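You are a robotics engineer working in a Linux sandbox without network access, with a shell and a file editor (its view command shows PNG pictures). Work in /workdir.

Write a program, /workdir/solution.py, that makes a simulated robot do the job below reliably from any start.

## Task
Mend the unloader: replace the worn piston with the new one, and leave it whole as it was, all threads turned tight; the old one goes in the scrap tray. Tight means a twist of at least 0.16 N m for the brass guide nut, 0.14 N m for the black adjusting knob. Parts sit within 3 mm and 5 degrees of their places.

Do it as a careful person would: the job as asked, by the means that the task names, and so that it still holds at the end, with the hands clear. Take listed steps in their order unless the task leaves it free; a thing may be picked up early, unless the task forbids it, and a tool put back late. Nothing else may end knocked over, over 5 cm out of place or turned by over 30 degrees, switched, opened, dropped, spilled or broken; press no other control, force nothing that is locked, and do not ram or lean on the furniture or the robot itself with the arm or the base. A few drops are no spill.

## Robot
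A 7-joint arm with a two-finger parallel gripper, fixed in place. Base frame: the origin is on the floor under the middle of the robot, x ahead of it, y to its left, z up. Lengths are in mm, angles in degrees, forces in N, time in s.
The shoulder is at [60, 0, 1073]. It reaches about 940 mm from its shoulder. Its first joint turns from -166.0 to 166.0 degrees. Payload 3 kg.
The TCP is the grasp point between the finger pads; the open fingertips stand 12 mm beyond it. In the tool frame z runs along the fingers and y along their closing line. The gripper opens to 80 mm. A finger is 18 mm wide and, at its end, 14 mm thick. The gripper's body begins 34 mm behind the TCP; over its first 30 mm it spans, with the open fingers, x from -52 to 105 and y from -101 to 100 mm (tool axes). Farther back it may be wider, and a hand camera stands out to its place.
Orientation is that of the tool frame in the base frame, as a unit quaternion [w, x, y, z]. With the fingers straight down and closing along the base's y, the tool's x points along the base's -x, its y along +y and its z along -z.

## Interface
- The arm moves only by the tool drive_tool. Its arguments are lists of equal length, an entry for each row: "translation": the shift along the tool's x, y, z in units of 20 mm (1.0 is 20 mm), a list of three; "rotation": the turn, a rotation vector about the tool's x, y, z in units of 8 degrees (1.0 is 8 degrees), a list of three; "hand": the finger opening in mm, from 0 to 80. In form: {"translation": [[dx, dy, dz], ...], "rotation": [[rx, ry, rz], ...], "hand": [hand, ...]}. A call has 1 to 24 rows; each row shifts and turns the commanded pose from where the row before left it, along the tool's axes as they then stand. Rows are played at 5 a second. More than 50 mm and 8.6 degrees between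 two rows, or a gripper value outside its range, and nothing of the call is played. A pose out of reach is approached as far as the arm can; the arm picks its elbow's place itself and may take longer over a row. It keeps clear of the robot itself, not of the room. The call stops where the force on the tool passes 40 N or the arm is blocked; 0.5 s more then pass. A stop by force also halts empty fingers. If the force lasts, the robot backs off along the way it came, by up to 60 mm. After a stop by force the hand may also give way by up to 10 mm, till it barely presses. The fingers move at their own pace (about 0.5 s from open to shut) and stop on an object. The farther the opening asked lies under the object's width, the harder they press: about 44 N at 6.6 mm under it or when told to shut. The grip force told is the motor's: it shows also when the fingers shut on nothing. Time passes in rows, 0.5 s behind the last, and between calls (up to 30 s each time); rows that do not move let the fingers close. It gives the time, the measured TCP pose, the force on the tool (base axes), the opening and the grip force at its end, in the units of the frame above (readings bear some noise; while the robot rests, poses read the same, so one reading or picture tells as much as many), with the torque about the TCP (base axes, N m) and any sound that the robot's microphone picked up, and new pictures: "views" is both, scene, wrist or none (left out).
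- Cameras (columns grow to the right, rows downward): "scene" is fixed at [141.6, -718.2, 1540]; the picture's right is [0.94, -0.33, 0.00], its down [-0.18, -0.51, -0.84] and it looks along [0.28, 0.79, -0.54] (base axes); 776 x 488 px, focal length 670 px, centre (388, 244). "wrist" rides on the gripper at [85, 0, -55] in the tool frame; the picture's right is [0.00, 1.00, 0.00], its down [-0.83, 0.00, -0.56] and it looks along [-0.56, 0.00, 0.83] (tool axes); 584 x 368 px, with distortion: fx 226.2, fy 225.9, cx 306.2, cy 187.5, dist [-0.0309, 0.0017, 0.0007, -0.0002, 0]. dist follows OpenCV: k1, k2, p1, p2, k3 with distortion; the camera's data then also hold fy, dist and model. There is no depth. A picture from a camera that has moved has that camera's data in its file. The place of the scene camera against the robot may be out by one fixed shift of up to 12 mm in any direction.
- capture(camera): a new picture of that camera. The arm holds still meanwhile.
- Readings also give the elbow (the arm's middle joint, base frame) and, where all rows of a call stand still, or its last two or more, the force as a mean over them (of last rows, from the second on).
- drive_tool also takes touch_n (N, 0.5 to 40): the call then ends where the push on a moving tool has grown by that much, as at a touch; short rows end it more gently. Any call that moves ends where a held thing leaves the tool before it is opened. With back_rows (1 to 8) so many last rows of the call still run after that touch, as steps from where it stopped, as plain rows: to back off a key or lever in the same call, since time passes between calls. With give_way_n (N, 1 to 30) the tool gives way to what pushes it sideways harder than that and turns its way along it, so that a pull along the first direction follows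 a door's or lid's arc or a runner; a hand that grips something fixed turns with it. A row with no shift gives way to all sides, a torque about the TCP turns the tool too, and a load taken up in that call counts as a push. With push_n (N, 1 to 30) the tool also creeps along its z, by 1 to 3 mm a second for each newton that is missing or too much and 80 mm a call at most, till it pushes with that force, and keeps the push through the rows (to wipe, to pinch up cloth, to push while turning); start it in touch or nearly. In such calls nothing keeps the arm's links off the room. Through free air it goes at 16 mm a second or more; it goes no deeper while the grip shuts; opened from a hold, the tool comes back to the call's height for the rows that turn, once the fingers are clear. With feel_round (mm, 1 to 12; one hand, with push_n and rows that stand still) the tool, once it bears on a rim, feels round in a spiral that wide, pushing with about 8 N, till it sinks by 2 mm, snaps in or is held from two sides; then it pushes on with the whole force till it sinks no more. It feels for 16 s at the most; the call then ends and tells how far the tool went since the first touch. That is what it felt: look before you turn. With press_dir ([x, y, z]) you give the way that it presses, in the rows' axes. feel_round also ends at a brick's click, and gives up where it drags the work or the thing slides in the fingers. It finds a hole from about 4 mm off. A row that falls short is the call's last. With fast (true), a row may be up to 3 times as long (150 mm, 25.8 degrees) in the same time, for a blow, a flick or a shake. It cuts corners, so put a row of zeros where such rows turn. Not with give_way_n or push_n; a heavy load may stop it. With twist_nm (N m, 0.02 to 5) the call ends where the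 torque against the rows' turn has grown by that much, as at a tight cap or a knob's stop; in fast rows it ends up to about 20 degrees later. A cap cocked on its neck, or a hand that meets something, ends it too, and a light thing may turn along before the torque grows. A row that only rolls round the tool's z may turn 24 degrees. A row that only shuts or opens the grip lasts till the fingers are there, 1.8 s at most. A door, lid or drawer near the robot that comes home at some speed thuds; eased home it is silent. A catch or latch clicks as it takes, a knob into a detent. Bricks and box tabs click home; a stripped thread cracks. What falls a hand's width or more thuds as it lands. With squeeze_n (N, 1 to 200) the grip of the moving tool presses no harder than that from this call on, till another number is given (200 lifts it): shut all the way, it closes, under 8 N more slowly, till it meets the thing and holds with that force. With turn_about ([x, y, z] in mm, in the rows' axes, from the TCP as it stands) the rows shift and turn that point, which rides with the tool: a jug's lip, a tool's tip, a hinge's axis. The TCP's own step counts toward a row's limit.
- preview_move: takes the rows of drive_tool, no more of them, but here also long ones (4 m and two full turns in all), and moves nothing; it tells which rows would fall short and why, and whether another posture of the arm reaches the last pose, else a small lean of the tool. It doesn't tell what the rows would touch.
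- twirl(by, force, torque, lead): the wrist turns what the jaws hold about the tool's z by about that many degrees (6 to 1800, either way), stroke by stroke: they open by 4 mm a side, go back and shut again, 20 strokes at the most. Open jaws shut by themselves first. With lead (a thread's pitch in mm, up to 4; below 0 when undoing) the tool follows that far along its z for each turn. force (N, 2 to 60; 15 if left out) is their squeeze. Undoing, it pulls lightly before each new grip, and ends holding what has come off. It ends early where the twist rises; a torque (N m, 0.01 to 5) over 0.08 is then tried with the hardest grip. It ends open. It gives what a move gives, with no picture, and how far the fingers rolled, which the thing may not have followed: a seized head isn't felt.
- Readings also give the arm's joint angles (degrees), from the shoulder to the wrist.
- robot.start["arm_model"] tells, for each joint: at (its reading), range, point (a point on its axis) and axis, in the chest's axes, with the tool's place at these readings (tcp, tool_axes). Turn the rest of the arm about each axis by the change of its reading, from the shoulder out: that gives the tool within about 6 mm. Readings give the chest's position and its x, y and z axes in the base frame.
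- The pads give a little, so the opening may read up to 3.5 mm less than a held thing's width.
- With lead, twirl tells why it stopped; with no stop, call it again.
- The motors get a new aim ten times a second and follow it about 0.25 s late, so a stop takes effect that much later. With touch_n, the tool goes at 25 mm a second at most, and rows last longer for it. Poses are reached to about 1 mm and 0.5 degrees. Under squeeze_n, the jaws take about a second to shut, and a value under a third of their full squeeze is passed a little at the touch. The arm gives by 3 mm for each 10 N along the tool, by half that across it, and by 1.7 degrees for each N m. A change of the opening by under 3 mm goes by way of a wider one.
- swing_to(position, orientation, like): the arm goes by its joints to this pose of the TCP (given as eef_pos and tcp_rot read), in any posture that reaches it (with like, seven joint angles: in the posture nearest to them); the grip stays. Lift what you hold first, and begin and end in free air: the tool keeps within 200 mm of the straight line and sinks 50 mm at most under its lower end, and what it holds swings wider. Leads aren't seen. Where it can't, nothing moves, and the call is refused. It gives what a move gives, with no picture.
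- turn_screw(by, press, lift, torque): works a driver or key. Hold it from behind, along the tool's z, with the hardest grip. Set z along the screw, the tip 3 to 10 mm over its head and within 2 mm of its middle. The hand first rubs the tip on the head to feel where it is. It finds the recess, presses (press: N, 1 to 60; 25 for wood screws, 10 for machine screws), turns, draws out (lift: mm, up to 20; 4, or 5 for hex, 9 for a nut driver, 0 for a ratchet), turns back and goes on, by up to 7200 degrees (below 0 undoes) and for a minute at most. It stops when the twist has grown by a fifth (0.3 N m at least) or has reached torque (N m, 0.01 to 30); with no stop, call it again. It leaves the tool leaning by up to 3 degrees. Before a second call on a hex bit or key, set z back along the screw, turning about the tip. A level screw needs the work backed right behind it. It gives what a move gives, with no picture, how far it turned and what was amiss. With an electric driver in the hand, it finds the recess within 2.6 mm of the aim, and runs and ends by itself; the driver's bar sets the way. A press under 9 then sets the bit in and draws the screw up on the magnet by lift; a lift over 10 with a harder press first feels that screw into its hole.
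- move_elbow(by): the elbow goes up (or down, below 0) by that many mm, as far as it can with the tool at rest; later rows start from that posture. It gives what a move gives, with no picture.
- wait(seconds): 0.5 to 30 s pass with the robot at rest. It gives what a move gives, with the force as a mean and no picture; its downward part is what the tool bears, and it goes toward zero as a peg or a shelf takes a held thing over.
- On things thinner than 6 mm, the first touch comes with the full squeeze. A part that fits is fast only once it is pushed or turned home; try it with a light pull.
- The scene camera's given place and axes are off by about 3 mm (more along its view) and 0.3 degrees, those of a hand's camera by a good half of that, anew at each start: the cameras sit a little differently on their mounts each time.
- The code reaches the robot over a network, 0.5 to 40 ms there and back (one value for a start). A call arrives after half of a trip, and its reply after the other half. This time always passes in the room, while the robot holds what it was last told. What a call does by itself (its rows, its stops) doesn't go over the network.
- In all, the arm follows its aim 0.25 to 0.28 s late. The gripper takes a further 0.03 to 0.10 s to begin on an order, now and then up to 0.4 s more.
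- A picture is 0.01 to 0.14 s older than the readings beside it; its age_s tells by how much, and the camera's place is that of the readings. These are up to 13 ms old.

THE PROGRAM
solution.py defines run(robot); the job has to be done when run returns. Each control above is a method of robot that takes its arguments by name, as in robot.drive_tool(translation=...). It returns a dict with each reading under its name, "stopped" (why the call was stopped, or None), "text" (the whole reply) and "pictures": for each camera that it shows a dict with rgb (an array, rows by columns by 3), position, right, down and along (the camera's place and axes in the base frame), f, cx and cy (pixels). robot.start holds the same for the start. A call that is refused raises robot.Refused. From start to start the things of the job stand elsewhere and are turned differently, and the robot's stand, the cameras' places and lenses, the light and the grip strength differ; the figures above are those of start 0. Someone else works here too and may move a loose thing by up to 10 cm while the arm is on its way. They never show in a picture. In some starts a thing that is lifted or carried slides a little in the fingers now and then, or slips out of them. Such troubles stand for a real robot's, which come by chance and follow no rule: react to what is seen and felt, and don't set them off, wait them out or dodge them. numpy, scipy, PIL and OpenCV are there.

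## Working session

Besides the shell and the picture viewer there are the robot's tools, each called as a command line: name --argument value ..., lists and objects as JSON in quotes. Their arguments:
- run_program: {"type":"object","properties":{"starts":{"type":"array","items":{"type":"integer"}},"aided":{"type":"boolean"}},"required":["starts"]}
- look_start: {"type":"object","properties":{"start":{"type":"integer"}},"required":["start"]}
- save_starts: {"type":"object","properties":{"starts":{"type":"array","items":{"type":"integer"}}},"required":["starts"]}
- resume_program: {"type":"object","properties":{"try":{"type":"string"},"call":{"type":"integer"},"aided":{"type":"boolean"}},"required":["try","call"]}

Start 0 reads:
time_s: 0.0
eef_pos: [215.7, 446.4, 1111.5]
tcp_rot: [0.0, 0.0, 1.0, 0.0]
force: [0.3, -0.6, -0.7]
torque: [0.0, -0.01, 0.0]
gripper_width: 80.1
finger_force: 0.0
joint angles: [70.3, -14.5, 0.4, 128.6, 0.1, 66.0, 70.7]
elbow: [59.1, 3.8, 1397.4]
chest position: [0.2, -0.1, 1073.0]
chest axes: [[1.0, -0.0002, 0.0], [0.0002, 1.0, 0.0], [0.0, 0.0, 1.0]]
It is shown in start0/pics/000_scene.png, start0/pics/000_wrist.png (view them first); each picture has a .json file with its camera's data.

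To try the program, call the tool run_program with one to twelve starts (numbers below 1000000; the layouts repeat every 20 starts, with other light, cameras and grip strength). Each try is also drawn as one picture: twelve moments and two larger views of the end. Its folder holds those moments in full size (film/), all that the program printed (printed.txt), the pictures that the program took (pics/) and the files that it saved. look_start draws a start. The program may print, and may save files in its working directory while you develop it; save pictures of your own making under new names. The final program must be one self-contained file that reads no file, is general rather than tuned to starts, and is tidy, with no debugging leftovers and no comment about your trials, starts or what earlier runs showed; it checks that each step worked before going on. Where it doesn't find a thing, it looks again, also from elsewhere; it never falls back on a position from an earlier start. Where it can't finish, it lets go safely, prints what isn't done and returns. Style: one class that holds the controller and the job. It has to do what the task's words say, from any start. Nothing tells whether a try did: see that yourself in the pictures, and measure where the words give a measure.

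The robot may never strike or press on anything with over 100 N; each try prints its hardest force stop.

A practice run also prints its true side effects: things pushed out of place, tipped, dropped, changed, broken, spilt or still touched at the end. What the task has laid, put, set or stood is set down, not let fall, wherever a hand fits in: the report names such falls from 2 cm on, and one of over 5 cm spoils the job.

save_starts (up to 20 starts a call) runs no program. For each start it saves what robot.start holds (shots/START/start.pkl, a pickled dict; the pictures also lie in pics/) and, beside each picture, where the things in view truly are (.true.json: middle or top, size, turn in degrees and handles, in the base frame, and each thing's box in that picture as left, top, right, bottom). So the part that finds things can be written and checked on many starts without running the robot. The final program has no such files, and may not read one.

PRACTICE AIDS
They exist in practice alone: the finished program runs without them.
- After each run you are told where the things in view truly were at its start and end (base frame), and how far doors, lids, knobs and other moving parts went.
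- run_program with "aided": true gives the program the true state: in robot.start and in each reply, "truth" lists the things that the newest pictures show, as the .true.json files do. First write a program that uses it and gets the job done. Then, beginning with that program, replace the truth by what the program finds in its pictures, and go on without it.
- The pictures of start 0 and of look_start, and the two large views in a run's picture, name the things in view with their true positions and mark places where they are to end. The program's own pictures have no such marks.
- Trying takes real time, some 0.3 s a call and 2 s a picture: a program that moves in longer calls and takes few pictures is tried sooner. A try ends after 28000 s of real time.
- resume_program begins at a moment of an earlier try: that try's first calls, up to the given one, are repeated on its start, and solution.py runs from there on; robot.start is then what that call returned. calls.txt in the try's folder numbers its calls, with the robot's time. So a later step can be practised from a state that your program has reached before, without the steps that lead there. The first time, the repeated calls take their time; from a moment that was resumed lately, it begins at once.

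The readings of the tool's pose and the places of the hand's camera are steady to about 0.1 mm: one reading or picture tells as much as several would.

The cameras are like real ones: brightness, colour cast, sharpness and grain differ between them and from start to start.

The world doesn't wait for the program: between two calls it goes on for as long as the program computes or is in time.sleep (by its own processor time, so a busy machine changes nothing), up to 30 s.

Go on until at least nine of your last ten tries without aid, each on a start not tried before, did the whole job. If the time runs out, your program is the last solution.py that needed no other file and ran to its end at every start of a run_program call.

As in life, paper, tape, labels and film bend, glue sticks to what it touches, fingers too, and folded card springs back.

```bash
cd /workdir && ls -laR . | head -50 && cat start0/pics/*.json && nproc && free -g && python3 -c "import cv2, numpy, scipy; print(cv2.__version__, numpy.__version__, scipy.__version__)"
```

```text
.:
total 16
drwxr-xr-x  4 agent agent 4096 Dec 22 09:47 .
drwxr-xr-x 22 root  root  4096 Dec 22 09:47 ..
drwxr-xr-x  2 agent agent 4096 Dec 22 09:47 pics
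drwxr-xr-x  3 agent agent 4096 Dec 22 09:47 start0

./pics:
total 8
drwxr-xr-x 2 agent agent 4096 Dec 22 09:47 .
drwxr-xr-x 4 agent agent 4096 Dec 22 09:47 ..

./start0:
total 12
drwxr-xr-x 3 agent agent 4096 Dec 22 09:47 .
drwxr-xr-x 4 agent agent 4096 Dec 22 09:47 ..
drwxr-xr-x 2 agent agent 4096 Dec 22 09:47 pics

./start0/pics:
total 700
drwxr-xr-x 2 agent agent   4096 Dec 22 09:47 .
drwxr-xr-x 3 agent agent   4096 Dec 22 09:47 ..
-rw-r--r-- 1 agent agent    197 Jan  1  1970 000_scene.json
-rw-r--r-- 1 agent agent 473476 Jan  1  1970 000_scene.png
-rw-r--r-- 1 agent agent    272 Jan  1  1970 000_wrist.json
-rw-r--r-- 1 agent agent 225032 Jan  1  1970 000_wrist.png
{"position": [141.6, -718.2, 1540.0], "right": [0.9441, -0.3296, 0.0], "down": [-0.1784, -0.5112, -0.8407], "along": [0.2771, 0.7938, -0.5415], "f": 670.4, "cx": 388.0, "cy": 244.0, "age_s": 0.141}{"position": [130.9, 445.8, 1166.6], "right": [0.0001, 1.0, 0.0008], "down": [0.8266, -0.0005, 0.5627], "along": [0.5627, 0.0006, -0.8266], "f": 226.2, "cx": 306.2, "cy": 187.5, "fy": 225.9, "dist": [-0.0309, 0.0017, 0.0007, -0.0002, 0], "model": "radial", "age_s": 0.122}2
               total        used        free      shared  buff/cache   available
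Mem:               3           0           3           0           0           3
Swap:              0           0           0
4.12.0 2.3.5 1.16.1
```

View /workdir/start0/pics/000_scene.png

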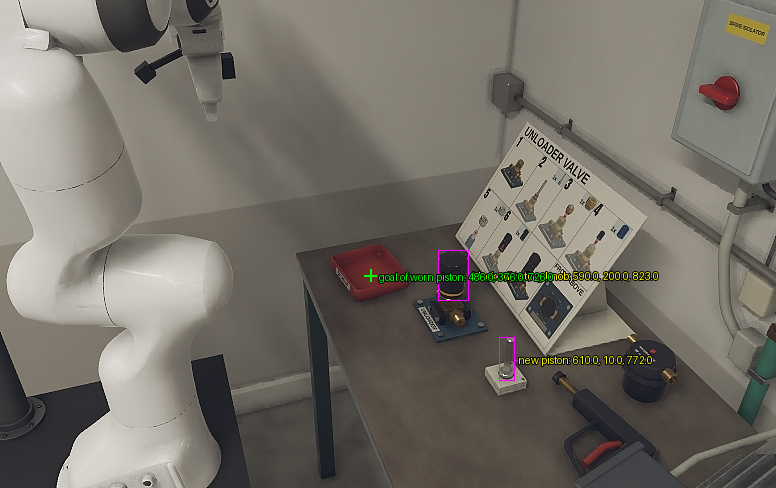

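View /workdir/start0/pics/000_wrist.png

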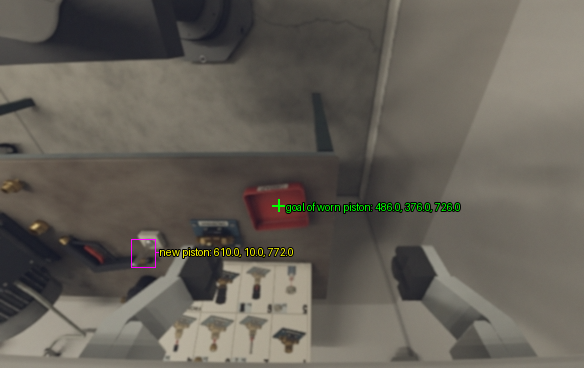

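save_starts --starts '[0,1,2,3,4,5,6,7,8,9,10,11,12,13,14,15,16,17,18,19]'

```text
shots/0: start.pkl, pics/000_scene.true.json, pics/000_wrist.true.json
shots/1: start.pkl, pics/000_scene.true.json, pics/000_wrist.true.json
shots/2: start.pkl, pics/000_scene.true.json, pics/000_wrist.true.json
shots/3: start.pkl, pics/000_scene.true.json, pics/000_wrist.true.json
shots/4: start.pkl, pics/000_scene.true.json, pics/000_wrist.true.json
shots/5: start.pkl, pics/000_scene.true.json, pics/000_wrist.true.json
shots/6: start.pkl, pics/000_scene.true.json, pics/000_wrist.true.json
shots/7: start.pkl, pics/000_scene.true.json, pics/000_wrist.true.json
shots/8: start.pkl, pics/000_scene.true.json, pics/000_wrist.true.json
shots/9: start.pkl, pics/000_scene.true.json, pics/000_wrist.true.json
shots/10: start.pkl, pics/000_scene.true.json, pics/000_wrist.true.json
shots/11: start.pkl, pics/000_scene.true.json, pics/000_wrist.true.json
shots/12: start.pkl, pics/000_scene.true.json, pics/000_wrist.true.json
shots/13: start.pkl, pics/000_scene.true.json, pics/000_wrist.true.json
shots/14: start.pkl, pics/000_scene.true.json, pics/000_wrist.true.json
shots/15: start.pkl, pics/000_scene.true.json, pics/000_wrist.true.json
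shots/16: start.pkl, pics/000_scene.true.json, pics/000_wrist.true.json
shots/17: start.pkl, pics/000_scene.true.json, pics/000_wrist.true.json
shots/18: start.pkl, pics/000_scene.true.json, pics/000_wrist.true.json
shots/19: start.pkl, pics/000_scene.true.json, pics/000_wrist.true.json
```

look_start --start 1

```text
time_s: 0.0
eef_pos: [371.3, -170.4, 1075.3]
tcp_rot: [0.0, 0.0, 1.0, 0.0]
force: [-0.1, -0.8, -0.1]
torque: [0.0, 0.0, 0.01]
gripper_width: 79.9
finger_force: 0.1
joint angles: [-27.3, -35.0, -1.3, 151.4, -0.8, 63.6, -28.0]
elbow: [-40.8, 47.7, 1380.0]
chest position: [0.0, 0.1, 1073.0]
chest axes: [[1.0, -0.0002, 0.0], [0.0002, 1.0, 0.0], [0.0, 0.0, 1.0]]
pictures: runs/002_start1/pics/000_scene.png, runs/002_start1/pics/000_wrist.png
```

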